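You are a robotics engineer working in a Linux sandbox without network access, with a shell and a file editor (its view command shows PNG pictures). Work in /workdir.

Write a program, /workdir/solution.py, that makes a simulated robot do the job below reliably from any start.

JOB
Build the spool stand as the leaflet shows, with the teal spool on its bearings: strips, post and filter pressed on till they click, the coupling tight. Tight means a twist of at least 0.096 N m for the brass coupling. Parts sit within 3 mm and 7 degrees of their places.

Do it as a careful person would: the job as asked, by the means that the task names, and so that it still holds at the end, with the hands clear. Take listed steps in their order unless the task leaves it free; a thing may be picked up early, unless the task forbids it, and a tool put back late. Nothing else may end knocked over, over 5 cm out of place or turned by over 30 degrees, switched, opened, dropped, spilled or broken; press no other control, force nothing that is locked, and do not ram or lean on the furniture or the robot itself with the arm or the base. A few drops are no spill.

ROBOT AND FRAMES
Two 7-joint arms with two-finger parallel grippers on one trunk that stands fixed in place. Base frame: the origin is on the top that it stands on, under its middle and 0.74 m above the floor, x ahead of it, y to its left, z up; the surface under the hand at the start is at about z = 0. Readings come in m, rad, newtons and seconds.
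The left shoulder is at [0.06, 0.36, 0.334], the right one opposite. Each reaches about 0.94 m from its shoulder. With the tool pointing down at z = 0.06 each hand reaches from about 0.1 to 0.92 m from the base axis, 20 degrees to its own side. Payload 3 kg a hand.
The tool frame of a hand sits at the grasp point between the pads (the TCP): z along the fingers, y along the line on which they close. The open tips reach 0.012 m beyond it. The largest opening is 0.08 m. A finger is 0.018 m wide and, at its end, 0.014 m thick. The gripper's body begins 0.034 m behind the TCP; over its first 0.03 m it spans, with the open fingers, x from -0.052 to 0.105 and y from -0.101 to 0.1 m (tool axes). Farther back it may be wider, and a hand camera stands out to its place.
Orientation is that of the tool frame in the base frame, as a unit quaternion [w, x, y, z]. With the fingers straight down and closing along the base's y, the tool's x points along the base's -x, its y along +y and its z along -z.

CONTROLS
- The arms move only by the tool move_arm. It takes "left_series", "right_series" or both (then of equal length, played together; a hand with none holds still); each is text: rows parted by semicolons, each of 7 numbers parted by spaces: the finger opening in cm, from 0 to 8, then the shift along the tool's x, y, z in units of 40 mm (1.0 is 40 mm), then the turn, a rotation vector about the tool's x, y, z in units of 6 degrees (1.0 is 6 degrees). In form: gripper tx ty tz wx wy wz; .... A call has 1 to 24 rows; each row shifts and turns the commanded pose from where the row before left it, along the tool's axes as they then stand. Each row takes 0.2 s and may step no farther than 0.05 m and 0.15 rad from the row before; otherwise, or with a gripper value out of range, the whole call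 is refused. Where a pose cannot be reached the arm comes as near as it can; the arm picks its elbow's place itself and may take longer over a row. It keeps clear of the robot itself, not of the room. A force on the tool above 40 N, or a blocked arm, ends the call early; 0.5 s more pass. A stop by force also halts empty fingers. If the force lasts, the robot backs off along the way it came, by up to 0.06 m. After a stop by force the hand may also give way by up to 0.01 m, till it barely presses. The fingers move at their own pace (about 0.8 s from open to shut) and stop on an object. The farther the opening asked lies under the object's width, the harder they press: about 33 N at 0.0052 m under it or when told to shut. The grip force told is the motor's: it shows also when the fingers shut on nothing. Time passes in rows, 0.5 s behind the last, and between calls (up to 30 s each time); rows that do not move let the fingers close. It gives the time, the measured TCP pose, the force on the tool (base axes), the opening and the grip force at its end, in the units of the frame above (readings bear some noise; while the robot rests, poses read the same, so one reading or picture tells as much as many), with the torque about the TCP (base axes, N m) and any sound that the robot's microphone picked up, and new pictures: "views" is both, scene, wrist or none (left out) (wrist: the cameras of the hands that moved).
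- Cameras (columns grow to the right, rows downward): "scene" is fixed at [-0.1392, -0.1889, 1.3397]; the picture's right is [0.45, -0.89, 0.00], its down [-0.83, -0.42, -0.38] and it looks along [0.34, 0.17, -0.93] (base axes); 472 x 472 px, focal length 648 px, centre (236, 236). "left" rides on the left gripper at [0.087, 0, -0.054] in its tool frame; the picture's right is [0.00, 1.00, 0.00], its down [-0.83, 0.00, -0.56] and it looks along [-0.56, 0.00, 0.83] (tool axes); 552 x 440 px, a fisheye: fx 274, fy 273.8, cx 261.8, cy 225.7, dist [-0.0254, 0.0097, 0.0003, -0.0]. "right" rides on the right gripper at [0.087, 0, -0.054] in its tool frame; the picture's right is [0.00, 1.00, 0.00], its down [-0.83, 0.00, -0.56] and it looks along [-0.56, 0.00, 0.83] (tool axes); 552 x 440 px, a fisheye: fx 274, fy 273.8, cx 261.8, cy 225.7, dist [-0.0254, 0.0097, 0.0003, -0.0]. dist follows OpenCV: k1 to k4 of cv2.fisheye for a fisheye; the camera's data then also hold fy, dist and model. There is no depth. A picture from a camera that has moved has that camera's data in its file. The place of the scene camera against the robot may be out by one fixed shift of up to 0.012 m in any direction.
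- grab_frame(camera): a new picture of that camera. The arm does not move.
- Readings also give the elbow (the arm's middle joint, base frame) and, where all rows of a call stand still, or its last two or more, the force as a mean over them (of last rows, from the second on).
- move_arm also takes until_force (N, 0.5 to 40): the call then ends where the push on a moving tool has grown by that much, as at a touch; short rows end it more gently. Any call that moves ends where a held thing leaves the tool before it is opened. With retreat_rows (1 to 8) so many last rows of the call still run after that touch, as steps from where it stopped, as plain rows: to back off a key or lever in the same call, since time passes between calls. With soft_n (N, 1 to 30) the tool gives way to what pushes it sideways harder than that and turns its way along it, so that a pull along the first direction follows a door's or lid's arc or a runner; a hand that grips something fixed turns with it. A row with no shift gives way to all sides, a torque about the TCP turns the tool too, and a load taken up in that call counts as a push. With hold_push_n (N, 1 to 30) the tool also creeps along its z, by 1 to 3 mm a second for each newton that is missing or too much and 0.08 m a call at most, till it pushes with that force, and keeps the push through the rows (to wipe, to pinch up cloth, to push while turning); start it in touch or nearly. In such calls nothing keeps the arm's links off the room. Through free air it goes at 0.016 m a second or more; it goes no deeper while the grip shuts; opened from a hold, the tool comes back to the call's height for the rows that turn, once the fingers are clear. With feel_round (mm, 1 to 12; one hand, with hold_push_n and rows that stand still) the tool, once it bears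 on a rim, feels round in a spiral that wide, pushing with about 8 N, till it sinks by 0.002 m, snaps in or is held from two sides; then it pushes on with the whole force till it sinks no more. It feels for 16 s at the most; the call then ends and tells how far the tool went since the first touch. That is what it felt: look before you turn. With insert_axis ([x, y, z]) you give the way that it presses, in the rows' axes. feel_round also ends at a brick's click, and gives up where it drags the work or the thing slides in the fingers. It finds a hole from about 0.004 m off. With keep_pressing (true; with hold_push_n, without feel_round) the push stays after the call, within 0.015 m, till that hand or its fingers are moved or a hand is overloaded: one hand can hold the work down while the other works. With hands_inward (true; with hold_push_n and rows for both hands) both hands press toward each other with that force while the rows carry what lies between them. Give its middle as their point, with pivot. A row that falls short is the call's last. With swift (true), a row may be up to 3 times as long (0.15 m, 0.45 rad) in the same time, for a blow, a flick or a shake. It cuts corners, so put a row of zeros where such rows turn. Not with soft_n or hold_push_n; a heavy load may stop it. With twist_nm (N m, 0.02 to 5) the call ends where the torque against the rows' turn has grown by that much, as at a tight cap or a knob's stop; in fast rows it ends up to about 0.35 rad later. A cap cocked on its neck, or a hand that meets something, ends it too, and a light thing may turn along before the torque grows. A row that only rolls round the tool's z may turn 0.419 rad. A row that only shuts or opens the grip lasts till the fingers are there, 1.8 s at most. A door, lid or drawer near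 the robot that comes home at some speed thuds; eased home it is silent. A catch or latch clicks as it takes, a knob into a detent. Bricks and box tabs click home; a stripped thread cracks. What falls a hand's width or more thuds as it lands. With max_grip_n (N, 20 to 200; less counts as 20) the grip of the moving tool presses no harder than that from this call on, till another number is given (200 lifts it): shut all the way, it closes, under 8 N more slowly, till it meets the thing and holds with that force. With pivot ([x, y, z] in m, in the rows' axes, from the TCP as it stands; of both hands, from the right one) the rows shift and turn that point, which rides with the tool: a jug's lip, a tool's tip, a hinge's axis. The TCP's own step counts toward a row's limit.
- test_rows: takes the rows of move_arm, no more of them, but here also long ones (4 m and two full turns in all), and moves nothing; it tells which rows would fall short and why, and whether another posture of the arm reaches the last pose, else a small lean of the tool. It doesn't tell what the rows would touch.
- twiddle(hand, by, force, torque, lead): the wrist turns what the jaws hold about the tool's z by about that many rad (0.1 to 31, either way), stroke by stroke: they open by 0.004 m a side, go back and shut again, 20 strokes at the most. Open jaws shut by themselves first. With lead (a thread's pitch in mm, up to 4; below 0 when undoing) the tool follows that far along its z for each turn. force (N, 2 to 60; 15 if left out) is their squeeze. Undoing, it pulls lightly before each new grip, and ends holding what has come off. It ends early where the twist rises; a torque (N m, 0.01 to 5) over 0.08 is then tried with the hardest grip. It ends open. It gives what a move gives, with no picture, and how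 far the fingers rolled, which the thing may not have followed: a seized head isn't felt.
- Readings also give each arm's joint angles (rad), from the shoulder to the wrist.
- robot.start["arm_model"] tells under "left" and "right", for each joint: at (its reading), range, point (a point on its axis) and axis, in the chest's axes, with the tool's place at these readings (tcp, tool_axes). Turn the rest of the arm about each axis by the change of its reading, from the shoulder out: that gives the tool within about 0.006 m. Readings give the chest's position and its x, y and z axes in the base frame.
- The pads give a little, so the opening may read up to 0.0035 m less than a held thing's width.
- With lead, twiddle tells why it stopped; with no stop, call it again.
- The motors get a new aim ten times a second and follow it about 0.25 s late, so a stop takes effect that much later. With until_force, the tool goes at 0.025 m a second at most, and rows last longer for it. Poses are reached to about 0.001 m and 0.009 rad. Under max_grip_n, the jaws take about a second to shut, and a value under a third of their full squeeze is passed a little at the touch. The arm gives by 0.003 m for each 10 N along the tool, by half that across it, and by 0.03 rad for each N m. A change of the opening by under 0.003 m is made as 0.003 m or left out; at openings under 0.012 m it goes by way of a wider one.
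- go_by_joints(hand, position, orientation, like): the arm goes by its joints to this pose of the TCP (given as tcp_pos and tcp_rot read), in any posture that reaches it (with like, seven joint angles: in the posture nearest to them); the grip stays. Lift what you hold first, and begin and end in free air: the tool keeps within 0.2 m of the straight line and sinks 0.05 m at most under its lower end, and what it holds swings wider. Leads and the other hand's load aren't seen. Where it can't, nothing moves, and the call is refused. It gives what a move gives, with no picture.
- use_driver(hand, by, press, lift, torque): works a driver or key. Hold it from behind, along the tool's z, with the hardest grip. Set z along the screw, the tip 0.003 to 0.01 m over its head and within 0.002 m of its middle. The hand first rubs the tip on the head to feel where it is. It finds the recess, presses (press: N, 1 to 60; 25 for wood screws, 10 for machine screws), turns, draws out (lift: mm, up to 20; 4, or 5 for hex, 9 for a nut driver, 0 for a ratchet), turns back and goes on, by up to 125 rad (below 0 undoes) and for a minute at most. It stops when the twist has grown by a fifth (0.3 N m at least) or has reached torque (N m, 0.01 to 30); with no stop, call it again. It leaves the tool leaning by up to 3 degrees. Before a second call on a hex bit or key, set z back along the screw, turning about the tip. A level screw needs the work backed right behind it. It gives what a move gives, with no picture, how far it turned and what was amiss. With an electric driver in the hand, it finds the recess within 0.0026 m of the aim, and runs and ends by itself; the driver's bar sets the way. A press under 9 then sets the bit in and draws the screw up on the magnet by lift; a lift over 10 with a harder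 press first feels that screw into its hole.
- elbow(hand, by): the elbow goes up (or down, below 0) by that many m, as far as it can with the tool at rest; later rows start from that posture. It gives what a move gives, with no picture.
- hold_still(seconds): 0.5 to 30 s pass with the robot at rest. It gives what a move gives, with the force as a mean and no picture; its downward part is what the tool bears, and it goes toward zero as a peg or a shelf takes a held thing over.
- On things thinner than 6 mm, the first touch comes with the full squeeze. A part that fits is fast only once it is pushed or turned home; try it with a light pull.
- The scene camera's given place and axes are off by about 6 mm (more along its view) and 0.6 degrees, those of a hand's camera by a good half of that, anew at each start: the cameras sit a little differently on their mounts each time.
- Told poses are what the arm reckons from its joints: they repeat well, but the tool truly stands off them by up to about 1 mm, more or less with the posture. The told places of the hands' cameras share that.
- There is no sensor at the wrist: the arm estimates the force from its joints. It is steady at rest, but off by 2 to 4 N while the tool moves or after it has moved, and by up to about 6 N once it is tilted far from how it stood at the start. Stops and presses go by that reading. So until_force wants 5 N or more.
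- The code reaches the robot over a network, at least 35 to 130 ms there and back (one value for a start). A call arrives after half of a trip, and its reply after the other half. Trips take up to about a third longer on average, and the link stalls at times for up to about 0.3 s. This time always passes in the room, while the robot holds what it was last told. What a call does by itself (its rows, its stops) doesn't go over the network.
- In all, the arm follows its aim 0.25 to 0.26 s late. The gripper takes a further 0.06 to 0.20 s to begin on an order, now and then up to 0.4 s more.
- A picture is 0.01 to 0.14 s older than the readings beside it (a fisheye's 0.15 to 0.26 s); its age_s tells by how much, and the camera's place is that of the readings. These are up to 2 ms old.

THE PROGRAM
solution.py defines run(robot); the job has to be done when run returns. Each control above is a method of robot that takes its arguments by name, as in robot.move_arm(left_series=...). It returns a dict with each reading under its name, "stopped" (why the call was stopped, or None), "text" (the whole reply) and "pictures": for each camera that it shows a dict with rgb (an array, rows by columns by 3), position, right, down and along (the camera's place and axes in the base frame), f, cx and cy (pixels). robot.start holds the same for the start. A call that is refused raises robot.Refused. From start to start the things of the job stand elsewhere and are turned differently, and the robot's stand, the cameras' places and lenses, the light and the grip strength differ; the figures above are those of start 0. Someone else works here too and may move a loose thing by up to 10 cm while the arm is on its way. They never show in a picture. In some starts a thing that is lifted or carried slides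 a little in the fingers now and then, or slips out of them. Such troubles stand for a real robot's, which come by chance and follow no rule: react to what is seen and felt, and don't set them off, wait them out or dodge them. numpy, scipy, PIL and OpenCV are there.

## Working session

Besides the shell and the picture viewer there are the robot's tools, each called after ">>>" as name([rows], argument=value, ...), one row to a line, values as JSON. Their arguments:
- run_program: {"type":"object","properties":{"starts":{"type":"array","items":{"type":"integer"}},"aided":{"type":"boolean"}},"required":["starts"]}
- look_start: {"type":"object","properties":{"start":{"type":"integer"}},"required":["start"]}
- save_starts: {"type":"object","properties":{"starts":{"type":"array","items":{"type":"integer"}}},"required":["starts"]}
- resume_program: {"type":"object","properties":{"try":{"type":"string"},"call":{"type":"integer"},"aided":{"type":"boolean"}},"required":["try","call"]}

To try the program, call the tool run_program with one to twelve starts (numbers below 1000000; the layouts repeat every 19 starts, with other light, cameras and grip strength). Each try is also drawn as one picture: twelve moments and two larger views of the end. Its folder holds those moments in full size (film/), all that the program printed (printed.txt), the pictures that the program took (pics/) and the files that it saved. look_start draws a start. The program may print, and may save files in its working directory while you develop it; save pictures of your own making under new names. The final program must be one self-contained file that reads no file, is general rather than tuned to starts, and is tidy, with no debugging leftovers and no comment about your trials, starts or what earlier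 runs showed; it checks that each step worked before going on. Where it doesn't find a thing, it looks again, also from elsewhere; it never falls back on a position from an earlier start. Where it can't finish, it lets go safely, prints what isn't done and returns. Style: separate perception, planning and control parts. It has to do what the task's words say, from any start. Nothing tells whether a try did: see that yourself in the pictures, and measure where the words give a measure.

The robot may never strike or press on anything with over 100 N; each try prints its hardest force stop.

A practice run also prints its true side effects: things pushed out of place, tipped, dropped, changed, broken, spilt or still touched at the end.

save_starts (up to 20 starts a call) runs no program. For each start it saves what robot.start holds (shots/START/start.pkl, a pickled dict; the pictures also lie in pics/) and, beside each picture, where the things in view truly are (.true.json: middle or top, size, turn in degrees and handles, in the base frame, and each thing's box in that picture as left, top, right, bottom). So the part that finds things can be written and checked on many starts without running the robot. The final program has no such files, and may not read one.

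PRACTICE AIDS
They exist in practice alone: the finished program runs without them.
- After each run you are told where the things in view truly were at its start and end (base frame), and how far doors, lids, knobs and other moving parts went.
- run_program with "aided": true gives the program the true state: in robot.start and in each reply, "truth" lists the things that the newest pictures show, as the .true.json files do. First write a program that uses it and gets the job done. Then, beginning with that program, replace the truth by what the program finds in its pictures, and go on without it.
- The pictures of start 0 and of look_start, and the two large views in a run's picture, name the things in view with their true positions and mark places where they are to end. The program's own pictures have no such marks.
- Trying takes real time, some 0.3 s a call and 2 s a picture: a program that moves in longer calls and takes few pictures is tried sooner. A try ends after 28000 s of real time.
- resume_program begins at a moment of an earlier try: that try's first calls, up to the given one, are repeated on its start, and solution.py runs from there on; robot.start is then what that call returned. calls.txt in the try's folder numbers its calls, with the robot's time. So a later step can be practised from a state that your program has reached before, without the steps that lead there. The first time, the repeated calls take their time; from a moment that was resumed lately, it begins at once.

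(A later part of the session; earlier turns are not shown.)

```bash
cd /workdir; cat dev/src/40_kin.py dev/src/45_grasps.py
```

```text
# ======================================================================================
# Planning: the arms' kinematics, clearances and paths
# ======================================================================================

# Modified Denavit-Hartenberg rows (a, d, alpha) from the shoulder out, and the tool's length.
LINKS = [(0, 0, 0), (0, 0, -np.pi / 2), (0, 0.316, np.pi / 2), (0.0825, 0, np.pi / 2),
         (-0.0825, 0.384, -np.pi / 2), (0, 0, np.pi / 2), (0.088, 0, np.pi / 2)]
TOOL_LENGTH = 0.207
JOINT_ZERO = np.array([0, 0, 0, 0, 0, np.pi, np.pi])

# Balls that cover the links: (link, x, y, z, radius).
LINK_BALLS = np.array([
    (0, 0, -0.07, 0, 0.06), (1, 0, 0, 0.07, 0.06), (1, 0, -0.09, 0.02, 0.06), (1, 0, -0.17, 0, 0.06),
    (2, 0, 0, -0.08, 0.06), (2, 0.04, 0.04, -0.02, 0.06), (2, 0.0825, 0.06, 0, 0.055),
    (3, 0, 0, 0.06, 0.055), (3, -0.05, 0.05, 0.03, 0.06), (3, -0.0825, 0.10, 0, 0.06),
    (4, 0, 0, -0.22, 0.06), (4, 0, 0.05, -0.17, 0.05), (4, 0, 0.08, -0.12, 0.04), (4, 0, 0.085, -0.06, 0.042),
    (4, 0, 0.08, 0, 0.055), (4, 0, 0.035, 0, 0.05), (5, 0, 0, 0, 0.05), (5, 0.045, 0, 0, 0.05),
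    (5, 0.088, 0.045, 0, 0.052), (5, 0.088, -0.01, 0, 0.05), (6, 0, 0, 0.075, 0.047),
    (6, 0.045, 0.02, 0.08, 0.028), (6, 0.045, -0.02, 0.08, 0.028)])
WRIST_BALLS = LINK_BALLS[:, 0] >= 5
ARM_MARGIN = 0.015


class Kinematics:
    """Forward and inverse kinematics of one arm."""

    def __init__(self, side, start):
        model = start["arm_model"][side]
        mirror = np.sign(model["axis"][0][2])
        self.signs = np.array([mirror, 1, mirror, -1, mirror, -1, mirror])
        self.shoulder = np.add(start["chest position"], model["point"][0])
        self.low, self.high = np.array(model["range"]).T

    @staticmethod
    def link(index, angles):
        a, d, alpha = LINKS[index]
        c, s, ca, sa = np.cos(angles), np.sin(angles), np.cos(alpha), np.sin(alpha)
        out = np.zeros((len(angles), 4, 4))
        out[:, 0, 0], out[:, 0, 1] = c, -s
        out[:, 1, 0], out[:, 1, 1], out[:, 2, 0], out[:, 2, 1] = s * ca, c * ca, s * sa, c * sa
        out[:, 1, 2], out[:, 2, 2], out[:, :, 3] = -sa, ca, (a, -d * sa, d * ca, 1)
        return out

    def frames(self, joints):
        """For each posture, the frames of the seven links and of the tool."""
        angles = np.atleast_2d(joints) * self.signs + JOINT_ZERO
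        frame, out = shift(*self.shoulder), []
        for index in range(7):
            frame = frame @ self.link(index, angles[:, index])
            out.append(frame)
        return np.stack(out + [frame @ shift(z=TOOL_LENGTH)], 1)

    def tool(self, joints):
        return self.frames(joints)[0, 7]

    @staticmethod
    def balls(frames):
        links = frames[:, LINK_BALLS[:, 0].astype(int)]
        return np.einsum("nbij,bj->nbi", links[..., :3, :3], LINK_BALLS[:, 1:4]) + links[..., :3, 3]

    def slack(self, joints):
        """How far the nearest joint is from its limit."""
        return np.minimum(joints - self.low, self.high - joints).min(-1)

    def strain(self, joints):
        """How awkward postures are: joints near their limits, the elbow low or stretched, the wrist twisted."""
        room = np.minimum(joints - self.low, self.high - joints)
        room[..., 3] += 0.15
        return ((np.maximum(0.45 - room, 0) ** 2).sum(-1) * 12 + 0.6 * joints[..., 2] ** 2 + 0.12 * joints[..., 4] ** 2
                + 0.08 * joints[..., 0] ** 2 + 6 * np.maximum(1.0 - joints[..., 3], 0) ** 2)

    def postures(self, pose, slack=0.06):
        """Postures that reach the pose, over the last joint's range, the easiest first."""
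        last = np.arange(self.low[6], self.high[6], 0.04) * self.signs[6] + np.pi
        wrist = pose @ shift(z=-TOOL_LENGTH) @ np.linalg.inv(self.link(6, last))
        back = np.einsum("ni,nij->nj", self.shoulder - wrist[:, :3, 3], wrist[:, :3, :3])
        upper, fore = complex(-LINKS[3][0], -LINKS[2][1]), complex(LINKS[4][0], LINKS[4][1])
        cosine = (abs(upper) ** 2 + abs(fore) ** 2 - (back ** 2).sum(1)) / (2 * abs(upper) * abs(fore))
        elbow = np.angle(upper) - np.angle(fore) + np.arccos(np.clip(cosine, -1, 1))
        span = upper * np.exp(-1j * elbow) - fore
        sine = back[:, 2] / (span.real + 1e-12)
        keep = (np.abs(cosine) < 1) & (np.abs(sine) < 1)
        last, wrist, back, elbow, span, sine = (v[keep] for v in (last, wrist, back, elbow, span, sine))
        found = []
        for roll in (np.arcsin(sine), np.pi - np.arcsin(sine)):
            bend = np.arctan2(span.imag, span.real * np.cos(roll)) - np.arctan2(back[:, 1], back[:, 0])
            outer = self.link(3, elbow) @ self.link(4, roll) @ self.link(5, bend)
            r = wrist[:, :3, :3] @ outer[:, :3, :3].transpose(0, 2, 1)
            for s in (1, -1):
                found.append(np.stack([np.arctan2(s * r[:, 1, 2], s * r[:, 0, 2]),
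                                       s * np.arccos(np.clip(r[:, 2, 2], -1, 1)),
                                       np.arctan2(s * r[:, 2, 1], -s * r[:, 2, 0]), elbow, roll, bend, last], 1))
        middle = (self.low + self.high) / 2
        joints = ((np.concatenate(found) - JOINT_ZERO) * self.signs - middle + np.pi) % (2 * np.pi) - np.pi + middle
        joints = joints[self.slack(joints) > slack]
        return joints[np.argsort(self.strain(joints))]

    def follow(self, joints, poses):
        """The postures with which the arm follows the poses by the least joint motion; None where it cannot."""
        out = []
        for pose in poses:
            for _ in range(6):
                frames = self.frames(joints)[0]
                error = np.r_[pose[:3, 3] - frames[7, :3, 3], rotvec(pose[:3, :3] @ frames[7, :3, :3].T)]
                if np.abs(error).max() < 3e-4:
                    break
                axes = frames[:7, :3, 2] * self.signs[:, None]
                jacobian = np.vstack([np.cross(axes, frames[7, :3, 3] - frames[:7, :3, 3]).T, axes.T])
                joints = joints + jacobian.T @ np.linalg.solve(jacobian @ jacobian.T + 1e-4 * np.eye(6), error)
            else:
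                return None
            if self.slack(joints) < 0.02:
                return None
            out.append(joints)
        return np.array(out)


class Clearance:
    """Tells how far one arm, with its hand and load, stays from the room, itself and the other arm."""

    def __init__(self, kinematics, opening, things, load=Boxes(), margin=3 * MM):
        """things: the boxes to avoid; load: boxes in the tool frame."""
        self.kinematics, self.things = kinematics, things
        self.hand = PALM.grown(margin) + finger_boxes(opening) + load
        self.foot = arm_foot(kinematics.shoulder)
        self.far_hand, self.far_balls = Boxes(), np.zeros((0, 4))

    def beside(self, other, joints, with_hand=False):
        """The same, while the other arm stands in that posture; its hand counts for this hand only if told so."""
        both, frames = copy.copy(self), other.kinematics.frames(joints)
        both.far_hand = other.hand.moved(frames[0, 7])
        both.far_balls = np.c_[other.kinematics.balls(frames)[0], LINK_BALLS[:, 4]]
        both.things = self.things + both.far_hand if with_hand else self.things
        return both

    def of_hand(self, tools):
        """Clearance of the hand alone at these tool poses, up to 5 cm."""
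        boxes = tools[:, None] @ self.hand.poses
        things = self.things + self.foot
        reach = np.linalg.norm(self.hand.halves, axis=1)
        near = things.distances(boxes[..., :3, 3]) - reach[:, None] < 0.05
        n, h, t = np.nonzero(near)
        gaps = np.full(len(tools), 0.05)
        if len(n):
            np.minimum.at(gaps, n, box_gaps(boxes[n, h], self.hand.halves[h], things.poses[t], things.halves[t]))
        if len(self.far_balls):
            gaps = np.minimum(gaps, self.hand_to_balls(tools, self.far_balls[None, :, :3], self.far_balls[:, 3]))
        return gaps

    def hand_to_balls(self, tools, centres, radii):
        local = (centres - tools[:, None, :3, 3]) @ tools[:, :3, :3]
        return (self.hand.distances(local).min(-1) - radii).min(-1) - 5 * MM

    def of_arm(self, joints):
        """Clearance of the links in these postures."""
        frames = self.kinematics.frames(joints)
        balls, radii = self.kinematics.balls(frames), LINK_BALLS[:, 4] + ARM_MARGIN
        gaps = ((self.things.near(balls, 0.15) + self.far_hand + TABLE).distances(balls).min(-1) - radii).min(-1)
        gaps = np.minimum(gaps, (self.foot.distances(balls[:, 12:]).min(-1) - radii[12:]).min(-1))
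        gaps = np.minimum(gaps, self.hand_to_balls(frames[:, 7], balls[:, :12], LINK_BALLS[:12, 4]))
        pairs = np.linalg.norm(balls[:, WRIST_BALLS, None] - balls[:, None, :4], axis=-1)
        gaps = np.minimum(gaps, (pairs - LINK_BALLS[WRIST_BALLS, 4, None] - LINK_BALLS[:4, 4]).min((1, 2)))
        if len(self.far_balls):
            pairs = np.linalg.norm(balls[:, :, None] - self.far_balls[:, :3], axis=-1)
            gaps = np.minimum(gaps, (pairs - radii[:, None] - self.far_balls[:, 3]).min((1, 2)))
        return gaps

    def from_other_arm(self, joints):
        """How far the arm and its hand stay from the other arm and its hand."""
        frames = self.kinematics.frames(joints)
        balls, hand = self.kinematics.balls(frames)[0], self.hand.moved(frames[0, 7])
        pairs = np.linalg.norm(balls[:, None] - self.far_balls[:, :3], axis=-1) - LINK_BALLS[:, 4:] - self.far_balls[:, 3]
        return min(pairs.min(), (self.far_hand.distances(balls) - LINK_BALLS[:, 4:]).min(), hand.gaps(self.far_hand).min(),
                   (hand.distances(self.far_balls[:, :3]) - self.far_balls[:, 3:]).min())

    def of(self, joints):
        return np.minimum(self.of_arm(joints), self.of_hand(self.kinematics.frames(joints)[:, 7]))


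def arm_foot(shoulder):
    """The fixed column under a shoulder."""
    foot = Boxes.spans((-155, 10, -97, 97, 0, 25), (-155, 72, -48, 48, 0, 140), (-130, 48, -72, 72, 0, 140),
                       (-58, 58, -58, 58, 140, 280))
    return foot.moved(shift(shoulder[0], shoulder[1]))


def plan_line(clearance, poses, near=None, tries=12):
    """Finds postures for straight moves through the poses; gives (cost, first posture, last posture) or None."""
    kinematics = clearance.kinematics
    way = [poses[0]] + [p for a, b in zip(poses, poses[1:]) for p in between(a, b, 0.015, 0.12)]
    if clearance.of_hand(np.array(way)).min() < 0:
        return None
    ends = kinematics.postures(way[-1])
    if not len(ends) or not len(kinematics.postures(way[0])):
        return None
    ends = ends[::1 + len(ends) // 60]
    gaps = clearance.of_arm(ends)
    costs = kinematics.strain(ends) + 40 * np.maximum(0.02 - gaps, 0)
    if near is not None:
        costs = costs + 0.25 * np.linalg.norm(ends - near, axis=1)
    tried = []
    for index in np.argsort(costs):
        if gaps[index] < 0 or any(np.abs(ends[index] - q).max() < 0.15 for q in tried):
            continue
        tried.append(ends[index])
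        back = kinematics.follow(ends[index], way[::-1])
        if back is not None and clearance.of_arm(back).min() > 0 and kinematics.slack(back).min() > 0.05:
            return costs[index] + 0.3 * kinematics.strain(back[-1]), back[-1], ends[index]
        if len(tried) >= tries:
            break
    return None


def plan_path(clearance, start, goal, rng, wanted=0.025):
    """Postures between which straight joint moves lead from start to goal; None if none are found."""
    kinematics = clearance.kinematics
    ends = np.array([start, goal])
    end_gaps = np.minimum(clearance.of(ends), wanted) - 2 * MM
    levers = np.array([0.6, 0.6, 0.5, 0.5, 0.25, 0.25, 0.12])

    def free(a, b):
        steps = np.linspace(a, b, 2 + int(np.abs(b - a) @ levers / 0.025))
        away = np.abs(steps[:, None] - ends) @ levers
        needed = np.minimum((end_gaps + 0.06 * away).min(1), wanted)
        return all((clearance.of(steps[k::4]) >= needed[k::4]).all() for k in (2, 0, 1, 3) if len(steps) > k)

    def shorten(path):
        out = [path[0]]
        while len(path) > 1:
            index = next(i for i in range(len(path) - 1, 0, -1) if i == 1 or free(path[0], path[i]))
            path = path[index:]
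            out.append(path[0])
        return out

    if free(start, goal):
        return [goal]
    trees = [([start], [-1]), ([goal], [-1])]
    for attempt in range(1500):
        spread = 0.25 + min(attempt / 200, 1.0)
        aim = start + rng.random() * (goal - start) + rng.normal(size=7) * spread - np.array([0, 0.3, 0, 0.2, 0, 0, 0])
        aim = np.clip(aim, kinematics.low + 0.12, kinematics.high - 0.12)
        if clearance.of(aim)[0] < wanted or kinematics.tool(aim)[2, 3] < 0.12:
            continue
        joined = []
        for nodes, parents in trees:
            index = int(np.argmin(np.abs(np.array(nodes) - aim) @ levers))
            if free(nodes[index], aim):
                nodes.append(aim)
                parents.append(index)
                joined.append(len(nodes) - 1)
        if len(joined) == 2:
            halves = []
            for (nodes, parents), index in zip(trees, joined):
                halves.append([])
                while index >= 0:
                    halves[-1].append(nodes[index])
                    index = parents[index]
            return shorten(halves[0][::-1] + halves[1][1:])[1:]
    return None


# ======================================================================================
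# Planning: grasps, hand-overs and places to look from
# ======================================================================================

X, Y, Z = np.eye(3)


class Grasp:
    """Where the tool is in a part's own frame, how wide the part is there, and how far the fingers open for it."""

    def __init__(self, tip, approach, camera, width, tilt=0.0, spare=8.0):
        """tip: the deepest point of the finger tips, in mm. A tilt above zero, in degrees, raises the camera."""
        raised = 9 * MM * abs(np.sin(tilt * DEG))
        square = from_axes(np.cross(approach, camera), approach, np.multiply(tip, MM))
        self.pose = square @ shift(z=-raised) @ turn(y=tilt * DEG) @ shift(z=-TIP)
        self.width, self.opening, self.tilt = width * MM, min(width + spare, 80) * MM, tilt

    def hand(self, opening):
        return (PALM + WRIST + finger_boxes(opening)).moved(self.pose)


def spins(count):
    return [turn(z=2 * np.pi * k / count) for k in range(count)]


class Handling:
    """How a kind of part is handled: grasps to pick it up, grasps to fit it, and the turns that leave it the same."""

    def __init__(self, picks, holds, symmetries):
        self.picks, self.holds, self.symmetries = picks, holds, symmetries

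    def pairs(self):
        """The picks and holds that leave room for each other, with the room between the hands' bodies."""
        for pick, hold in itertools.product(self.picks, self.holds):
            gaps = pick.hand(pick.opening).gaps(hold.hand(hold.opening))
            room = min(gaps[:-4].min(), gaps[:, :-4].min())
            if gaps.min() > 1.5 * MM and room > 6 * MM:
                yield pick, hold, room


HANDLING = {
    "frame": Handling([Grasp((0, -9.5, 8.9), -Z, -Y, 28, tilt) for tilt in (-10, -20, -30)],
                      [Grasp((0, 1, 4), -Y, s * X, 8, tilt, 7) for s in (1, -1) for tilt in (0, 15, -15)], [UPRIGHT]),
    "bearing": Handling([Grasp((0, 0, -3), -Z, s * X, 22, 0, 6) for s in (1, -1)],
                        [Grasp((0, -10, -4.8), -Y, -Z, 22, tilt, 6) for tilt in (-20, -30)], spins(12)),
    "strip": Handling([Grasp((s * 40, 0, 1.2), -Z, s * X, 28, tilt) for s in (1, -1) for tilt in (-15, -25, -32)],
                      [Grasp((0, 9.5, 4.5), -Y, s * X, 9, 0, 7) for s in (1, -1)], spins(2)),
    "post": Handling([Grasp((0, -7, 24), -Y, -Z, 26, tilt) for tilt in (0, -15, -28)],
                     [Grasp((0, 0, 52), -Z, s * X, 20, tilt) for s in (1, -1) for tilt in (0, 15)], spins(2)),
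    "coupling": Handling([Grasp((0, -7, -4), -Y, -Z, 20.8, tilt) for tilt in (-10, -20)],
                         [Grasp((0, 0, 6.5), -Z, s * X, 18) for s in (1, -1)], spins(6)),
    "filter": Handling([Grasp((0, -8, 0), -Y, -Z, 22, tilt) for tilt in (-10, -20)],
                       [Grasp((0, 0, 12), -Z, s * X, 22) for s in (1, -1)], spins(12)),
}


class Seat:
    """Where a part belongs on its carrier, and the way there: offsets in the carrier's axes, in mm, the farthest first."""

    def __init__(self, carrier, pose, *way):
        self.carrier, self.pose, self.way = carrier, pose, np.array(way) * MM

    def at(self, offset=(0, 0, 0)):
        """The part's pose in the base frame when it stands off its place by that much."""
        return self.carrier.pose() @ shift(*offset) @ self.pose


PICK_HEIGHT = 0.065


def plan_pick(clearance, pose, grasp, symmetries, near=None):
    """The easiest way to come down on a part with this grasp: (cost, symmetry, posture above it), or None."""
    plans = []
    for symmetry in symmetries:
        tool = pose @ symmetry @ grasp.pose
        plan = tool[2, 2] < -0.75 and plan_line(clearance, [shift(z=PICK_HEIGHT) @ tool, tool], near, tries=5)
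        if plan:
            plans.append((plan[0], symmetry, plan[1]))
    return min(plans, key=lambda plan: plan[0], default=None)


def plan_fitting(clearance, seat, hold, symmetries):
    """The easiest way to bring a part to its seat; hold is the tool in the part's frame. Gives (cost, symmetry, posture)."""
    plans = []
    for symmetry in symmetries:
        tools = [seat.at(offset) @ symmetry @ hold for offset in seat.way]
        plan = tools[0][2, 2] < -0.75 and plan_line(clearance, tools, tries=5)
        if plan:
            plans.append((plan[0] + 2 * (1 + tools[0][2, 2]), symmetry, plan[1]))
    return min(plans, key=lambda plan: plan[0], default=None)


def plan_transfers(cell, kinematics, part, seat):
    """The ways to pick the part with one hand and fit it with the other, as (cost, picking side, pick, hold), the best first."""
    handling, plans = HANDLING[part.kind.name], []
    things = cell.obstacles(without=[part])
    for side in SIDES:
        picks = {pick: plan_pick(Clearance(kinematics[side], pick.opening, things), part.pose(), pick, handling.symmetries)
                 for pick in handling.picks}
        holds = {hold: plan_fitting(Clearance(kinematics[OTHER[side]], hold.opening, things), seat, hold.pose, handling.symmetries)
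                 for hold in handling.holds if any(picks.values())}
        plans += [(picks[pick][0] + holds[hold][0] + 40 * max(0.025 - room, 0), side, pick, hold)
                  for pick, hold, room in handling.pairs() if picks[pick] and holds[hold]]
    return sorted(plans, key=lambda plan: plan[0])


def plan_handover(clearances, giver, pick, hold, near, rng, wanted=12):
    """A pose in the air at which one hand can take the part from the other.

    Gives (cost, the part's pose, the giver's posture, the taker's posture before it closes in), or None.
    """
    taker = OTHER[giver]
    found = []
    for attempt in range(4000):
        place = near + rng.normal(size=3) * (0.05, 0.07, 0.03) * (1 + attempt / 1500)
        part = pose_of(Rotation.random(rng=rng).as_matrix(), place)
        tools = {giver: part @ pick.pose, taker: part @ hold.pose}
        if max(tool[2, 2] for tool in tools.values()) > -0.25 or tools["left"][1, 2] > tools["right"][1, 2]:
            continue
        if not all(len(clearances[side].kinematics.postures(tool, 0.3)) for side, tool in tools.items()):
            continue
        away = {side: tool @ shift(z=-HANDOVER_RUN) for side, tool in tools.items()}
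        giving = plan_line(clearances[giver], [away[giver], tools[giver]], tries=2)
        taking = giving and plan_line(clearances[taker].beside(clearances[giver], giving[2]), [away[taker], tools[taker]], tries=2)
        if taking:
            found.append((giving[0] + taking[0] + 3 * np.linalg.norm(place - near), part, giving[2], taking[1]))
        if len(found) >= wanted:
            break
    return min(found, key=lambda plan: plan[0], default=None)


HANDOVER_RUN = 0.055


def viewpoints(target, distances, slants):
    """Tool poses whose camera has the target well in sight, from these distances and angles off the vertical."""
    for yaw, distance, slant, low in itertools.product(np.arange(18) * 20 * DEG, distances, slants, (-15, 0, 15)):
        tilt = 34 + low - slant
        tool = turn(z=yaw) @ DOWN @ turn(y=tilt * DEG)
        if -28 <= tilt <= 40:
            yield shift(*target - apply(tool @ LENS @ turn(x=-low * DEG), (0, 0, distance))) @ tool


def plan_look(clearance, tools, penalty, near, wanted=6):
    """Of the tool poses, one that is easy to reach and has a small penalty; gives its posture or None."""
    tools = np.array(list(tools))
    tools = tools[clearance.of_hand(tools) > 10 * MM]
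    options = []
    for tool in tools:
        postures = clearance.kinematics.postures(tool, 0.15)[:40:4]
        if len(postures):
            costs = penalty(tool) + clearance.kinematics.strain(postures) + 0.3 * np.linalg.norm(postures - near, axis=1)
            options.append((costs.min(), postures[np.argsort(costs)]))
    for _, postures in sorted(options, key=lambda option: option[0]):
        free = clearance.of_arm(postures) > 10 * MM
        if free.any():
            return postures[free][0]
    return None


def frame_seat(base, side):
    attitude = turn(z=np.pi * (side < 0)) @ from_axes(Z, X, ((SLOT_X - PLATE / 2) * MM, 0, (BASE_TOP + SHOULDER) * MM))
    return Seat(base, shift(y=SLOT_Y * MM) @ attitude, (0, 0, 70), (0, 0, 0))


def bearing_seat(frame, end):
    return Seat(frame, shift(end * PIN_X * MM, 0, 13 * MM) @ turn(y=np.pi), (0, 50, 19), (0, 0, 19), (0, 0, 0))


def strip_seat(frame):
    return Seat(frame, shift(z=17 * MM), (0, 55, 13), (0, 0, 13), (0, 0, 9.5))


def post_seat(base):
    return Seat(base, shift(0, SOCKET_Y * MM, 4 * MM), (0, 0, 65), (0, 0, 0))


def coupling_seat(post):
    return Seat(post, shift(z=70 * MM), (0, 0, 50), (0, 0, 0))


def filter_seat(coupling):
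    return Seat(coupling, shift(z=16 * MM), (0, 0, 45), (0, 0, 0))
```

```bash
cd /workdir; cat dev/src/60_arm.py dev/src/65_crew.py dev/harness.py dev/x1.py dev/dbg.py dev/load.py dev/t_plan.py; cat runs/010_start15/printed.txt; cat runs/010_start15/log.txt | tail -30
```

```text
# ======================================================================================
# Control: moving one arm
# ======================================================================================

class Link:
    """The line to the robot; keeps its latest readings."""

    def __init__(self, robot):
        self.robot = robot
        self.readings = dict(robot.start)

    def call(self, name, **arguments):
        try:
            reply = getattr(self.robot, name)(**arguments)
        except self.robot.Refused as refusal:
            raise Trouble(f"{name} was refused: {refusal}") from None
        self.readings.update(reply)
        return reply


class Arm:
    """One arm: its readings, its grip and its straight and joint moves."""

    def __init__(self, link, side):
        self.link, self.side = link, side
        self.kinematics = Kinematics(side, link.readings)
        self.aim = self.pose            # the pose last commanded
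        self.grip = self.opening        # the opening last commanded

    def reading(self, name):
        return np.array(self.link.readings[f"{self.side}_{name}"])

    @property
    def pose(self):
        return pose_of(Rotation.from_quat(np.roll(self.reading("tcp_rot"), -1)).as_matrix(), self.reading("tcp_pos"))

    @property
    def joints(self):
        return self.reading("joint angles")

    @property
    def opening(self):
        return float(self.reading("gripper_width"))

    @property
    def force(self):
        return self.reading("wrist_force")

    def play(self, poses, grips=None, **options):
        """Sends the poses as rows; gives the last reply."""
        rows, before = [], self.aim
        for pose, grip in zip(poses, grips or [self.grip] * len(poses)):
            step = inverse(before) @ pose
            numbers = [np.clip(grip * 100, 0, 8), *step[:3, 3] / 0.04, *rotvec(step) / (6 * DEG)]
            rows.append(" ".join(f"{n:.5f}" for n in numbers))
            before, self.grip = pose, grip
        for first in range(0, len(rows), 24):
            reply = self.link.call("move_arm", **{f"{self.side}_series": "; ".join(rows[first:first + 24])}, **options)
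            if reply["stopped"]:
                break
        distance, angle = apart(self.pose, before)
        gave_way = reply["stopped"] or "hold_push_n" in options or distance > 12 * MM or angle > 4 * DEG
        self.aim = self.pose if gave_way else before
        return reply

    def line(self, *goals, step=0.025, rest=0, **options):
        """Moves straight through the goals, by this step for each row."""
        poses = [p for a, b in zip((self.aim, *goals), goals) for p in between(a, b, step, min(0.12, step * 12))]
        return self.play(poses + [goals[-1]] * rest, **options)

    def reach(self, *goals, **options):
        """A straight move that has to arrive."""
        reply = self.line(*goals, **options)
        distance, angle = apart(self.pose, goals[-1])
        if reply["stopped"] or distance > 5 * MM or angle > 3 * DEG:
            raise Trouble(f"the {self.side} arm ended {distance / MM:.0f} mm short: {reply['stopped']}")

    def settle(self, goal, within=0.3 * MM, tries=4):
        """Corrects the commanded pose till the measured one is at the goal."""
        for _ in range(tries):
            distance, angle = apart(self.pose, goal)
            if distance < within and angle < 0.4 * DEG:
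                break
            error = goal @ inverse(self.pose)
            aim = pose_of((error @ self.aim)[:3, :3], self.aim[:3, 3] + goal[:3, 3] - self.pose[:3, 3])
            self.line(aim if apart(aim, goal)[0] < 1.2 * MM else goal, step=0.004)

    def set_grip(self, opening, force=200):
        """Opens or shuts the fingers and waits for them."""
        return self.play([self.aim] * 2, [opening] * 2, max_grip_n=force)

    def swing(self, path):
        """Goes by the joints through these postures, in short legs."""
        before = self.joints
        for posture in path:
            legs = int(np.ceil(np.abs((posture - before) / [0.7, 0.6, 0.9, 0.7, 1.2, 1.0, 1.8]).max()))
            for joints in np.linspace(before, posture, legs + 1)[1:]:
                goal = self.kinematics.tool(joints)
                quaternion = np.roll(Rotation.from_matrix(goal[:3, :3]).as_quat(), 1)
                reply = self.link.call("go_by_joints", hand=self.side, position=goal[:3, 3].tolist(),
                                       orientation=quaternion.tolist(), like=joints.tolist())
                self.aim = self.pose if reply["stopped"] else goal
                if reply["stopped"]:
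                    raise Trouble(f"the {self.side} arm was stopped on its way: {reply['stopped']}")
            before = posture


# ======================================================================================
# Control: both arms in the cell
# ======================================================================================

class Crew:
    """Both arms and their cameras, with what is known of the cell."""

    def __init__(self, robot):
        self.link = Link(robot)
        self.arms = {side: Arm(self.link, side) for side in SIDES}
        self.kinematics = {side: arm.kinematics for side, arm in self.arms.items()}
        self.lenses = {side: Guess(LENS, (5, 0.6)) for side in SIDES}
        self.cell = Cell({side: arm.pose for side, arm in self.arms.items()})
        self.rng = np.random.default_rng(0)

    def tools(self, trusted=None):
        """Where the hands are told to be; a fit leaves the trusted one there and takes all else from it."""
        return {side: Guess(arm.pose, (0, 0) if side == trusted else (0.8, 0.15) if trusted else (0.4, 0.08))
                for side, arm in self.arms.items()}

    def look(self, *sides, trusted=None):
        tools, openings = self.tools(trusted), {side: arm.opening for side, arm in self.arms.items()}
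        return [View(self.link.call("grab_frame", camera=side)["pictures"][side], side, self.lenses[side], tools, openings)
                for side in sides]

    def clearance(self, side, opening=None, without=(), loaded=True):
        """The clearance of an arm as if the other were not there."""
        part = self.cell.held_by(side)
        load = part.shape.boxes.moved(part.place.pose) if part and loaded else Boxes()
        return Clearance(self.kinematics[side], opening or self.arms[side].opening, self.cell.obstacles(without), load)

    def clearance_now(self, side, **options):
        """The clearance of an arm with the other where it stands."""
        other = OTHER[side]
        return self.clearance(side, **options).beside(self.clearance(other), self.arms[other].joints, with_hand=True)

    def make_way(self, side, postures, wanted=0.035):
        """Takes this arm away from where the other one is going to be in these postures."""
        own, other = self.clearance(side), self.clearance(OTHER[side])
        tests = [own.beside(other, posture) for posture in postures]
        joints = self.arms[side].joints

        def is_clear(posture):
            return all(test.from_other_arm(posture) > wanted for test in tests)

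        if is_clear(joints):
            return
        options = []
        for _ in range(400):
            place = self.rng.uniform((0.25, -0.25, 0.18), (0.55, 0.2, 0.45)) * (1, np.sign(own.kinematics.shoulder[1]), 1)
            tool = shift(*place + (0, own.kinematics.shoulder[1], 0)) @ turn(z=self.rng.uniform(-2, 2)) @ DOWN
            options += list(own.kinematics.postures(tool @ turn(y=self.rng.uniform(0, 0.5)), 0.3)[:1])
        options = np.array(options)
        now = self.clearance_now(side)
        for posture in options[np.argsort(own.kinematics.strain(options) + np.linalg.norm(options - joints, axis=1))]:
            path = is_clear(posture) and now.of(posture)[0] > 0.03 and plan_path(now, joints, posture, self.rng)
            if path:
                return self.arms[side].swing(path)
        raise Trouble(f"the {side} arm finds no place to wait")

    def travel(self, side, posture, then=(), make_way=True):
        """Brings an arm to a posture, with room to go on through the tool poses that follow."""
        arm = self.arms[side]
        way = [p for a, b in zip((arm.kinematics.tool(posture), *then), then) for p in between(a, b, 0.03, 0.15)]
        onward = arm.kinematics.follow(posture, way) if way else None
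        postures = [posture] + ([] if onward is None else list(onward))
        for keep_off in (postures, postures + list(np.linspace(arm.joints, posture, 8)[1:])):
            if make_way:
                self.make_way(OTHER[side], keep_off)
            path = plan_path(self.clearance_now(side), arm.joints, posture, self.rng)
            if path:
                return arm.swing(path)
        raise Trouble(f"the {side} arm finds no free way")

    def go_and_look(self, side, target, distances, slants, penalty=lambda tool: 0, make_way=True):
        """Takes a camera to where it has the target in sight; tells whether there is such a place."""
        clearance = self.clearance(side) if make_way else self.clearance_now(side)
        posture = plan_look(clearance, viewpoints(target, distances, slants), penalty, self.arms[side].joints)
        if posture is not None:
            self.travel(side, posture, make_way=make_way)
        return posture is not None


def survey(crew):
    """Pictures of the whole table from above, two with each hand."""
    def overhead(side, y):
        crew.arms[side].reach(shift(0.4, y, 0.32) @ DOWN @ turn(y=30 * DEG), step=0.04)
        return crew.look(side)[0]

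    left, right = max(0.33, crew.arms["left"].pose[1, 3]), crew.arms["right"].pose[1, 3]
    views = [overhead("right", right - 0.03), overhead("left", max(left - 0.22, right + 0.27)), overhead("left", left)]
    return views + [overhead("right", min(right + 0.18, left - 0.3))]


def calibrate(crew, views):
    """Finds how each camera sits on its hand, by looking at the base from several sides."""
    base = crew.cell.of_kind("base")[0]
    for side in SIDES:
        seen_from = []
        for slants in ((5, 20), (35, 45), (25, 40)):
            def sameness(tool):
                return sum(3 * max(0, 1.6 - apart(tool, other)[1]) for other in seen_from)

            if crew.go_and_look(side, base.middle(), (0.15, 0.2, 0.27), slants, lambda tool: sameness(tool) + 8 * tool[2, 3]):
                seen_from.append(crew.arms[side].pose)
                views = views + crew.look(side)
    fit(views, [base], crew.cell.parts, (20, 14, 8, 4))
    edges = fit(views, [part for part in crew.cell.parts if part.kind.name in ("base", "frame", "strip")], crew.cell.parts)
    if agreement(edges, base) < 0.7:
        raise Trouble("the pictures of the base do not agree")
    for lens in crew.lenses.values():
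        lens.prior, lens.spread = lens.pose, lens.spread * 1e-4
    return views


def take_stock(crew):
    """Finds the room's walls and all parts of the kit."""
    views = survey(crew)
    furnish(crew.cell, views)
    for name in ("frame", "strip"):
        loose_parts(crew.cell, KINDS[name], views, 2)
    views = calibrate(crew, views)
    for name, count in (("post", 1), ("bearing", 4), ("filter", 1), ("coupling", 1)):
        loose_parts(crew.cell, KINDS[name], views, count)
    return views


# ---- dev harness ----
import pickle, time, os, traceback
np.set_printoptions(precision=3, suppress=True, linewidth=170)
_log = None
CALLS = [0]
def log(*a):
    global _log
    if _log is None: _log = open('log.txt', 'w')
    print(f"[{CALLS[0]}]", *a, file=_log, flush=True)
exec(open('/workdir/dev/dbg.py').read())
_call = Link.call
def _logged(self, name, **kw):
    try:
        r = _call(self, name, **kw)
    except Trouble as t:
        CALLS[0] += 1; log('REFUSED', name, t); raise
    CALLS[0] += 1
    if name != 'grab_frame':
        sd = kw.get('hand') or ('left' if 'left_series' in kw else 'right')
        extra = [l for l in r['text'].split('\n') if l and not l.startswith(('left_', 'right_', 'clock', 'chest', 'truth')) and 'joints allow' not in l]
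        opts = {k: v for k, v in kw.items() if k not in ('left_series', 'right_series', 'position', 'orientation', 'like', 'hand')}
        miss = np.abs(np.array(r[sd + '_joint angles']) - kw['like']).max() if 'like' in kw else 0
        log(f"  t={r['clock']:.1f}", name[:4], sd[0], np.round(np.array(r[sd + '_tcp_pos']) / MM, 1), 'F', np.round(r[sd + '_wrist_force'], 1), f"w{r[sd + '_gripper_width'] / MM:.1f} g{r[sd + '_grasp_force']:.0f}", opts or '', f"miss{miss:.2f}" if miss > 0.1 else '', r['stopped'] or '', *extra)
    return r
Link.call = _logged
_look = Crew.look
def _looked(self, *sides, **kw):
    V = _look(self, *sides, **kw)
    for v in V:
        v.tag = f"{CALLS[0]:04d}_{v.side}"
    return V
Crew.look = _looked
_View = View.__init__
def _vinit(self, picture, *a):
    _View(self, picture, *a); self.picture = picture
View.__init__ = _vinit
def dump_views(name, V, crew):
    pickle.dump(dict(S=[dict(pic=v.picture, side=v.side, tools={s: t.prior for s, t in v.tools.items()}, openings=v.openings) for v in V], state=state_of(crew)), open(name + '.pkl', 'wb'))
def save_im(name, im): cv2.imwrite(name + '.png', np.ascontiguousarray(im[..., ::-1]))
def state_of(crew):
    c = crew.cell
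    return dict(le=c.left_edge, fe=c.far_edge, fx=(c.fixtures.poses, c.fixtures.halves), calls=CALLS[0],
                parts=[(p.kind.name, c.parts.index(p.carrier) if isinstance(p.carrier, Body) else p.carrier, p.place.pose, p.place.spread) for p in c.parts],
                lenses={s: (l.pose, l.spread) for s, l in crew.lenses.items()}, arms={s: (a.aim, a.grip) for s, a in crew.arms.items()},
                readings={k: v for k, v in crew.link.readings.items() if k not in ('pictures', 'truth')})
def checkpoint(crew, name):
    pickle.dump(state_of(crew), open(f'ck_{name}.pkl', 'wb')); log('CHECKPOINT', name); print('ck', name, CALLS[0])
def restored(robot, path):
    d = pickle.load(open(path, 'rb'))
    robot_start = dict(d['readings']); robot_start.update(robot.start)
    class R:
        start = robot_start
        def __getattr__(self, k): return getattr(robot, k)
    crew = Crew(R()); restore_state(crew, d); CALLS[0] = d['calls']
    for s, (aim, grip) in d['arms'].items(): crew.arms[s].aim, crew.arms[s].grip = aim, grip
    return crew
def run(robot):
    crew = Crew(robot)
    try:
        V = take_stock(crew)
        dump_views('stock', V, crew)
        for s in SIDES: log('lens', s, pp(inverse(LENS) @ crew.lenses[s].pose))
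        for v in V: log(v.tag, off(v.tools[v.side]))
        for p in crew.cell.parts: log(p.kind.name, np.round(p.middle() / MM, 1))
        checkpoint(crew, 'stock')
    except Exception:
        log(traceback.format_exc()); print('failed')
def told_lens(pic, tool):
    return inverse(tool) @ pose_of(np.stack([pic['right'],pic['down'],pic['along']],1), pic['position'])
def draw(view, edges, zoom=2, box=None, pad=25):
    im=np.clip(view.image*110,0,255).astype(np.uint8)
    es=[e for e in edges if e.view is view]
    if box is None and es:
        P=np.vstack([view.project(e.points()) for e in es]); lo=np.maximum(P.min(0)-pad,0).astype(int); hi=np.minimum(P.max(0)+pad,view.size).astype(int)
    elif box is None: lo,hi=np.zeros(2,int),view.size
    else: lo,hi=np.array(box[:2]),np.array(box[2:])
    if zoom>20: zoom=zoom/max(hi-lo)
    im=cv2.resize(im[lo[1]:hi[1],lo[0]:hi[0]],None,fx=zoom,fy=zoom,interpolation=cv2.INTER_CUBIC)
    for e in es:
        P=view.project(e.points()); ok=e.agreeing()
        for p,f,o,c in zip(P,e.found,ok,e.contrast):
            a=((p-lo+.5)*zoom-.5); b=((f-lo+.5)*zoom-.5)
            if c>MIN_CONTRAST: cv2.line(im,tuple((a*16).astype(int)),tuple((b*16).astype(int)),(255,255,0),1,cv2.LINE_AA,4)
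            cv2.circle(im,tuple((a*16).astype(int)),18,(0,255,0) if o else (255,0,0),-1,cv2.LINE_AA,4)
    return im
def pp(T): return f"[{T[0,3]/MM:7.2f} {T[1,3]/MM:7.2f} {T[2,3]/MM:7.2f}] r{np.round(rotvec(T)/DEG,2)}"
def off(g): o=g.offset(); return f"{np.round(o[:3]/MM,2)}mm {np.round(o[3:]/DEG,2)}deg"
def mkviews(S, lens=None, spread=(0.4,0.08)):
    lens=lens or {s:Guess(LENS,(5,0.6)) for s in SIDES}
    return [View(s['pic'],s['side'],lens[s['side']],{k:Guess(T,spread) for k,T in s['tools'].items()},s['openings']) for s in S],lens
def show(v): return np.clip(v.image*110,0,255).astype(np.uint8)
def cell_of(i):
    d=pickle.load(open('/workdir/data/cells.pkl','rb'))[i]
    c=Cell({'left':np.eye(4)}); c.left_edge,c.far_edge,c.fixtures=d['le'],d['fe'],Boxes(*d['fx']); c.parts=[Part(KINDS[k],T) for k,T in d['parts']]
    return c
def restore_state(crew, d):
    c = crew.cell
    c.left_edge, c.far_edge, c.fixtures = d['le'], d['fe'], Boxes(*d['fx'])
    c.parts = [Part(KINDS[k], T) for k, _, T, _ in d['parts']]
    for p, (_, car, T, sp) in zip(c.parts, d['parts']):
        p.carrier = c.parts[car] if isinstance(car, int) else car; p.place.spread = sp
    for s, (T, sp) in d['lenses'].items(): crew.lenses[s] = Guess(T, (0, 0)); crew.lenses[s].spread = sp
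def load_views(path, spread=(0.4,0.08)):
    d = pickle.load(open(path, 'rb'))
    class C: pass
    crew = C(); crew.cell = Cell({'left': np.eye(4)}); crew.lenses = {}
    restore_state(crew, d['state'])
    return crew, mkviews(d['S'], crew.lenses, spread)[0]
import glob,pickle,json,time,sys
sys.path.insert(0,'/workdir/dev')
for _f in sorted(glob.glob('/workdir/dev/src/*.py')): exec(compile(open(_f).read(),_f,'exec'))
np.set_printoptions(precision=3,suppress=True,linewidth=170)
from vis import wr,grid,gain
def start(i): return pickle.load(open(f'/workdir/shots/{i}/start.pkl','rb'))
def truth(i):
    out=[]
    for c in ('scene','left','right'):
        for t in json.load(open(f'/workdir/shots/{i}/pics/000_{c}.true.json'))['things']:
            if not any(o['name']==t['name'] and o['centre']==t['centre'] for o in out): out.append(t)
    return out
exec(open('/workdir/dev/dbg.py').read())
exec(open('dev/load.py').read())
for i in map(int,sys.argv[1:]):
    s=start(i); K={k:Kinematics(k,s) for k in SIDES}; c=cell_of(i); base=c.of_kind('base')[0]; out=[]; t0=time.time()
    def go(part,seat):
        P=plan_transfers(c,K,part,seat)
        if P: out.append(f"{part.kind.name[:2]}:{P[0][1][0]}{P[0][0]:.1f}")
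        else:
            h=HANDLING[part.kind.name]; th=c.obstacles([part])
            pk=''.join(sd[0] for sd in SIDES if any(plan_pick(Clearance(K[sd],g.opening,th),part.pose(),g,h.symmetries) for g in h.picks))
            pl=''.join(sd[0] for sd in SIDES if any(plan_fitting(Clearance(K[sd],g.opening,th),seat,g.pose,h.symmetries) for g in h.holds))
            out.append(f"{part.kind.name[:2]}:XX({pk}/{pl})")
        part.hand_to(seat.carrier,seat.pose,0,0)
    F=c.of_kind('frame')
    for f,sd in zip(F,(1,-1)): go(f,frame_seat(base,sd))
    for b,(f,e) in zip(c.of_kind('bearing'),itertools.product(F,(1,-1))): go(b,bearing_seat(f,e))
    for st,f in zip(c.of_kind('strip'),F): go(st,strip_seat(f))
    po,co,fi=(c.of_kind(k)[0] for k in ('post','coupling','filter'))
    go(po,post_seat(base)); go(co,coupling_seat(po)); go(fi,filter_seat(co))
    print(i,' '.join(out),f"{time.time()-t0:.0f}s",flush=True)
failed
[1]   t=1.9 move r [ 400.4 -282.9  320.4] F [1.3 1.9 0.4] w79.9 g0    right joints allow a turn about the tool's z of: [1.92, -3.84]
[3]   t=3.8 move l [399.9 110.4 320.2] F [-0.2  1.1 -2.1] w79.9 g0    left joints allow a turn about the tool's z of: [4.014, -1.571]
[5]   t=5.9 move l [399.9 331.  319.9] F [-0.6  0.1 -0.1] w79.9 g0    left joints allow a turn about the tool's z of: [3.84, -2.094]
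[7]   t=7.8 move r [400.  -71.7 320.2] F [ 1.7  1.2 -0.7] w79.9 g0    right joints allow a turn about the tool's z of: [1.571, -4.014]
[9]   t=14.8 go_b r [ 423.8 -197.7  398.5] F [0.9 1.5 0.3] w79.9 g0   
[9] Traceback (most recent call last):
  File "solution.py", line 1507, in run
    V = take_stock(crew)
  File "solution.py", line 1440, in take_stock
    views = calibrate(crew, views)
  File "solution.py", line 1422, in calibrate
    if crew.go_and_look(side, base.middle(), (0.15, 0.2, 0.27), slants, lambda tool: sameness(tool) + 8 * tool[2, 3]):
       ~~~~~~~~~~~~~~~~^^^^^^^^^^^^^^^^^^^^^^^^^^^^^^^^^^^^^^^^^^^^^^^^^^^^^^^^^^^^^^^^^^^^^^^^^^^^^^^^^^^^^^^^^^^^^^
  File "solution.py", line 1398, in go_and_look
    self.travel(side, posture, make_way=make_way)
    ~~~~~~~~~~~^^^^^^^^^^^^^^^^^^^^^^^^^^^^^^^^^^
  File "solution.py", line 1391, in travel
    raise Trouble(f"the {side} arm finds no free way")
<run_path>.Trouble: the left arm finds no free way
```

View /workdir/start0/pics/000_scene.png

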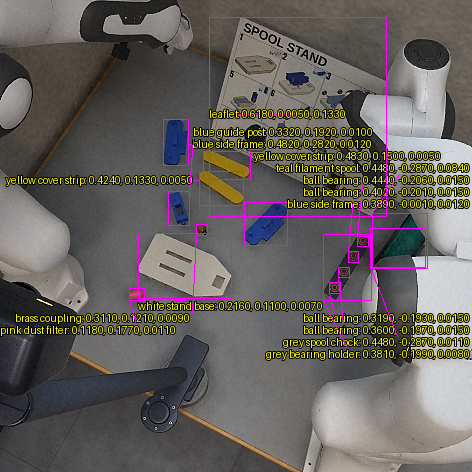

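```bash
cd /workdir; ls runs/010_start15 runs/010_start15/pics runs/010_start15/film; cat dev/vis.py; cat dev/build.py; python3 -c "
import json
t=json.load(open('shots/15/pics/000_scene.true.json'))
print(t.keys())
for x in t['things']: print(x)
"
```

```text
runs/010_start15:
calls.txt
film
film.png
log.txt
pics
printed.txt
solution.py

runs/010_start15/film:
00_0s.png
01_0s.png
02_6s.png
03_6s.png
04_6s.png
05_6s.png
06_15s.png
07_15s.png
08_15s.png
09_15s.png
10_15s.png
11_15s.png

runs/010_start15/pics:
000_left.json
000_left.png
000_right.json
000_right.png
000_scene.json
000_scene.png
002_right.json
002_right.png
004_left.json
004_left.png
007_left.json
007_left.png
009_right.json
009_right.png
import numpy as np, cv2, pickle, json
def project(pic,P):
    P=np.asarray(P,float)-np.asarray(pic['position'])
    x=P@np.asarray(pic['right']); y=P@np.asarray(pic['down']); z=P@np.asarray(pic['along'])
    if 'dist' in pic:
        r=np.hypot(x,y)+1e-12; t=np.arctan2(r,z); k=pic['dist']; t2=t*t
        td=t*(1+t2*(k[0]+t2*(k[1]+t2*(k[2]+t2*k[3]))))
        return np.stack([pic['cx']+pic['f']*td*x/r,pic['cy']+pic['fy']*td*y/r],-1)
    return np.stack([pic['cx']+pic['f']*x/z,pic['cy']+pic['f']*y/z],-1)
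def ortho(pic,origin,ex,ey,w,h,res):
    u=(np.arange(int(w/res))+.5)*res-w/2; v=(np.arange(int(h/res))+.5)*res-h/2
    P=np.asarray(origin)+u[None,:,None]*np.asarray(ex)+v[:,None,None]*np.asarray(ey)
    m=project(pic,P).astype(np.float32)
    return cv2.remap(pic['rgb'],m[...,0],m[...,1],cv2.INTER_CUBIC)
def pin(pic,target,fov_w,size=600,up=None):
    d=np.asarray(target)-pic['position']; L=np.linalg.norm(d); d=d/L
    ex=np.asarray(pic['right']) if up is None else np.cross(d,up)
    ex=ex-d*(ex@d); ex/=np.linalg.norm(ex); ey=np.cross(d,ex)
    return ortho(pic,target,ex,ey,fov_w,fov_w,fov_w/size*0.99999)
def wr(name,im): cv2.imwrite('/workdir/tmp/'+name,np.ascontiguousarray(im[...,::-1]))
def grid(ims,n):
    h=max(i.shape[0] for i in ims); w=max(i.shape[1] for i in ims)
    ims=[np.pad(i,((0,h-i.shape[0]),(0,w-i.shape[1]),(0,0))) for i in ims]
    while len(ims)%n: ims.append(ims[0]*0)
    return np.vstack([np.hstack(ims[r:r+n]) for r in range(0,len(ims),n)])
def gain(im,p=99):
    im=im.astype(np.float32); return np.clip(im*240/np.percentile(im,p),0,255).astype(np.uint8)
import sys,glob
src=''.join(open(f).read() for f in sorted(glob.glob('/workdir/dev/src/*.py')))
for f in sys.argv[1:]: src+='\n'+open(f).read()
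open('/workdir/solution.py','w').write(src.rstrip()+'\n')
dict_keys(['time_s', 'things'])
{'name': 'white stand base', 'centre': [0.246, 0.004, 0.007], 'size': [0.1, 0.192, 0.014], 'yaw': 96.0, 'tilt': 0, 'foot_top_z': [0.0, 0.014], 'box': [165, 256, 245, 299]}
{'name': 'blue side frame', 'centre': [0.435, -0.091, 0.012], 'size': [0.118, 0.049, 0.024], 'yaw': -44.0, 'tilt': 0, 'foot_top_z': [0.0, 0.024], 'box': [265, 271, 311, 292]}
{'name': 'blue side frame', 'centre': [0.308, 0.157, 0.012], 'size': [0.118, 0.049, 0.024], 'yaw': -87.0, 'tilt': 0, 'foot_top_z': [0.0, 0.024], 'box': [199, 226, 224, 254]}
{'name': 'ball bearing', 'centre': [0.189, -0.129, 0.015], 'size': [0.022, 0.022, 0.007], 'yaw': -73.0, 'tilt': 0, 'foot_top_z': [0.011, 0.018], 'box': [192, 315, 201, 324]}
{'name': 'ball bearing', 'centre': [0.229, -0.117, 0.015], 'size': [0.022, 0.022, 0.007], 'yaw': -73.0, 'tilt': 0, 'foot_top_z': [0.011, 0.018], 'box': [207, 307, 217, 316]}
{'name': 'ball bearing', 'centre': [0.27, -0.105, 0.015], 'size': [0.022, 0.022, 0.007], 'yaw': -73.0, 'tilt': 0, 'foot_top_z': [0.011, 0.018], 'box': [222, 299, 231, 307]}
{'name': 'ball bearing', 'centre': [0.31, -0.093, 0.015], 'size': [0.022, 0.022, 0.007], 'yaw': -73.0, 'tilt': 0, 'foot_top_z': [0.011, 0.018], 'box': [236, 291, 245, 300]}
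{'name': 'teal filament spool', 'centre': [0.333, -0.261, 0.084], 'size': [0.16, 0.16, 0.056], 'yaw': -10.0, 'tilt': 90, 'foot_top_z': [0.004, 0.164], 'box': [240, 285, 326, 361]}
{'name': 'yellow cover strip', 'centre': [0.381, 0.131, 0.005], 'size': [0.118, 0.028, 0.009], 'yaw': -88.0, 'tilt': 0, 'foot_top_z': [0.0, 0.009], 'box': [226, 228, 247, 254]}
{'name': 'yellow cover strip', 'centre': [0.467, 0.1, 0.005], 'size': [0.118, 0.028, 0.009], 'yaw': -76.0, 'tilt': 0, 'foot_top_z': [0.0, 0.009], 'box': [254, 229, 282, 252]}
{'name': 'blue guide post', 'centre': [0.238, 0.302, 0.01], 'size': [0.026, 0.02, 0.077], 'yaw': -96.0, 'tilt': 90, 'foot_top_z': [0.0, 0.02], 'box': [171, 212, 188, 224]}
{'name': 'brass coupling', 'centre': [0.461, 0.241, 0.009], 'size': [0.018, 0.021, 0.023], 'yaw': 46.0, 'tilt': 90, 'foot_top_z': [0.0, 0.018], 'box': [244, 212, 251, 219]}
{'name': 'pink dust filter', 'centre': [0.23, 0.144, 0.011], 'size': [0.022, 0.022, 0.028], 'yaw': 8.0, 'tilt': 90, 'foot_top_z': [0.0, 0.022], 'box': [179, 243, 190, 253]}
{'name': 'leaflet', 'centre': [0.62, -0.055, 0.133], 'size': [0.42, 0.193, 0.265], 'yaw': -91.0, 'tilt': 0, 'foot_top_z': [0.0, 0.265], 'box': [278, 139, 446, 327]}
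{'name': 'blue radio module', 'centre': [0.425, -0.395, 0.007], 'size': [0.023, 0.025, 0.014], 'yaw': -90.0, 'tilt': 0, 'foot_top_z': [0.0, 0.015], 'box': [344, 381, 363, 398]}
{'name': 'green motor driver', 'centre': [0.415, -0.45, 0.011], 'size': [0.015, 0.02, 0.022], 'yaw': -90.0, 'tilt': 0, 'foot_top_z': [0.0, 0.023], 'box': [360, 409, 374, 424]}
```

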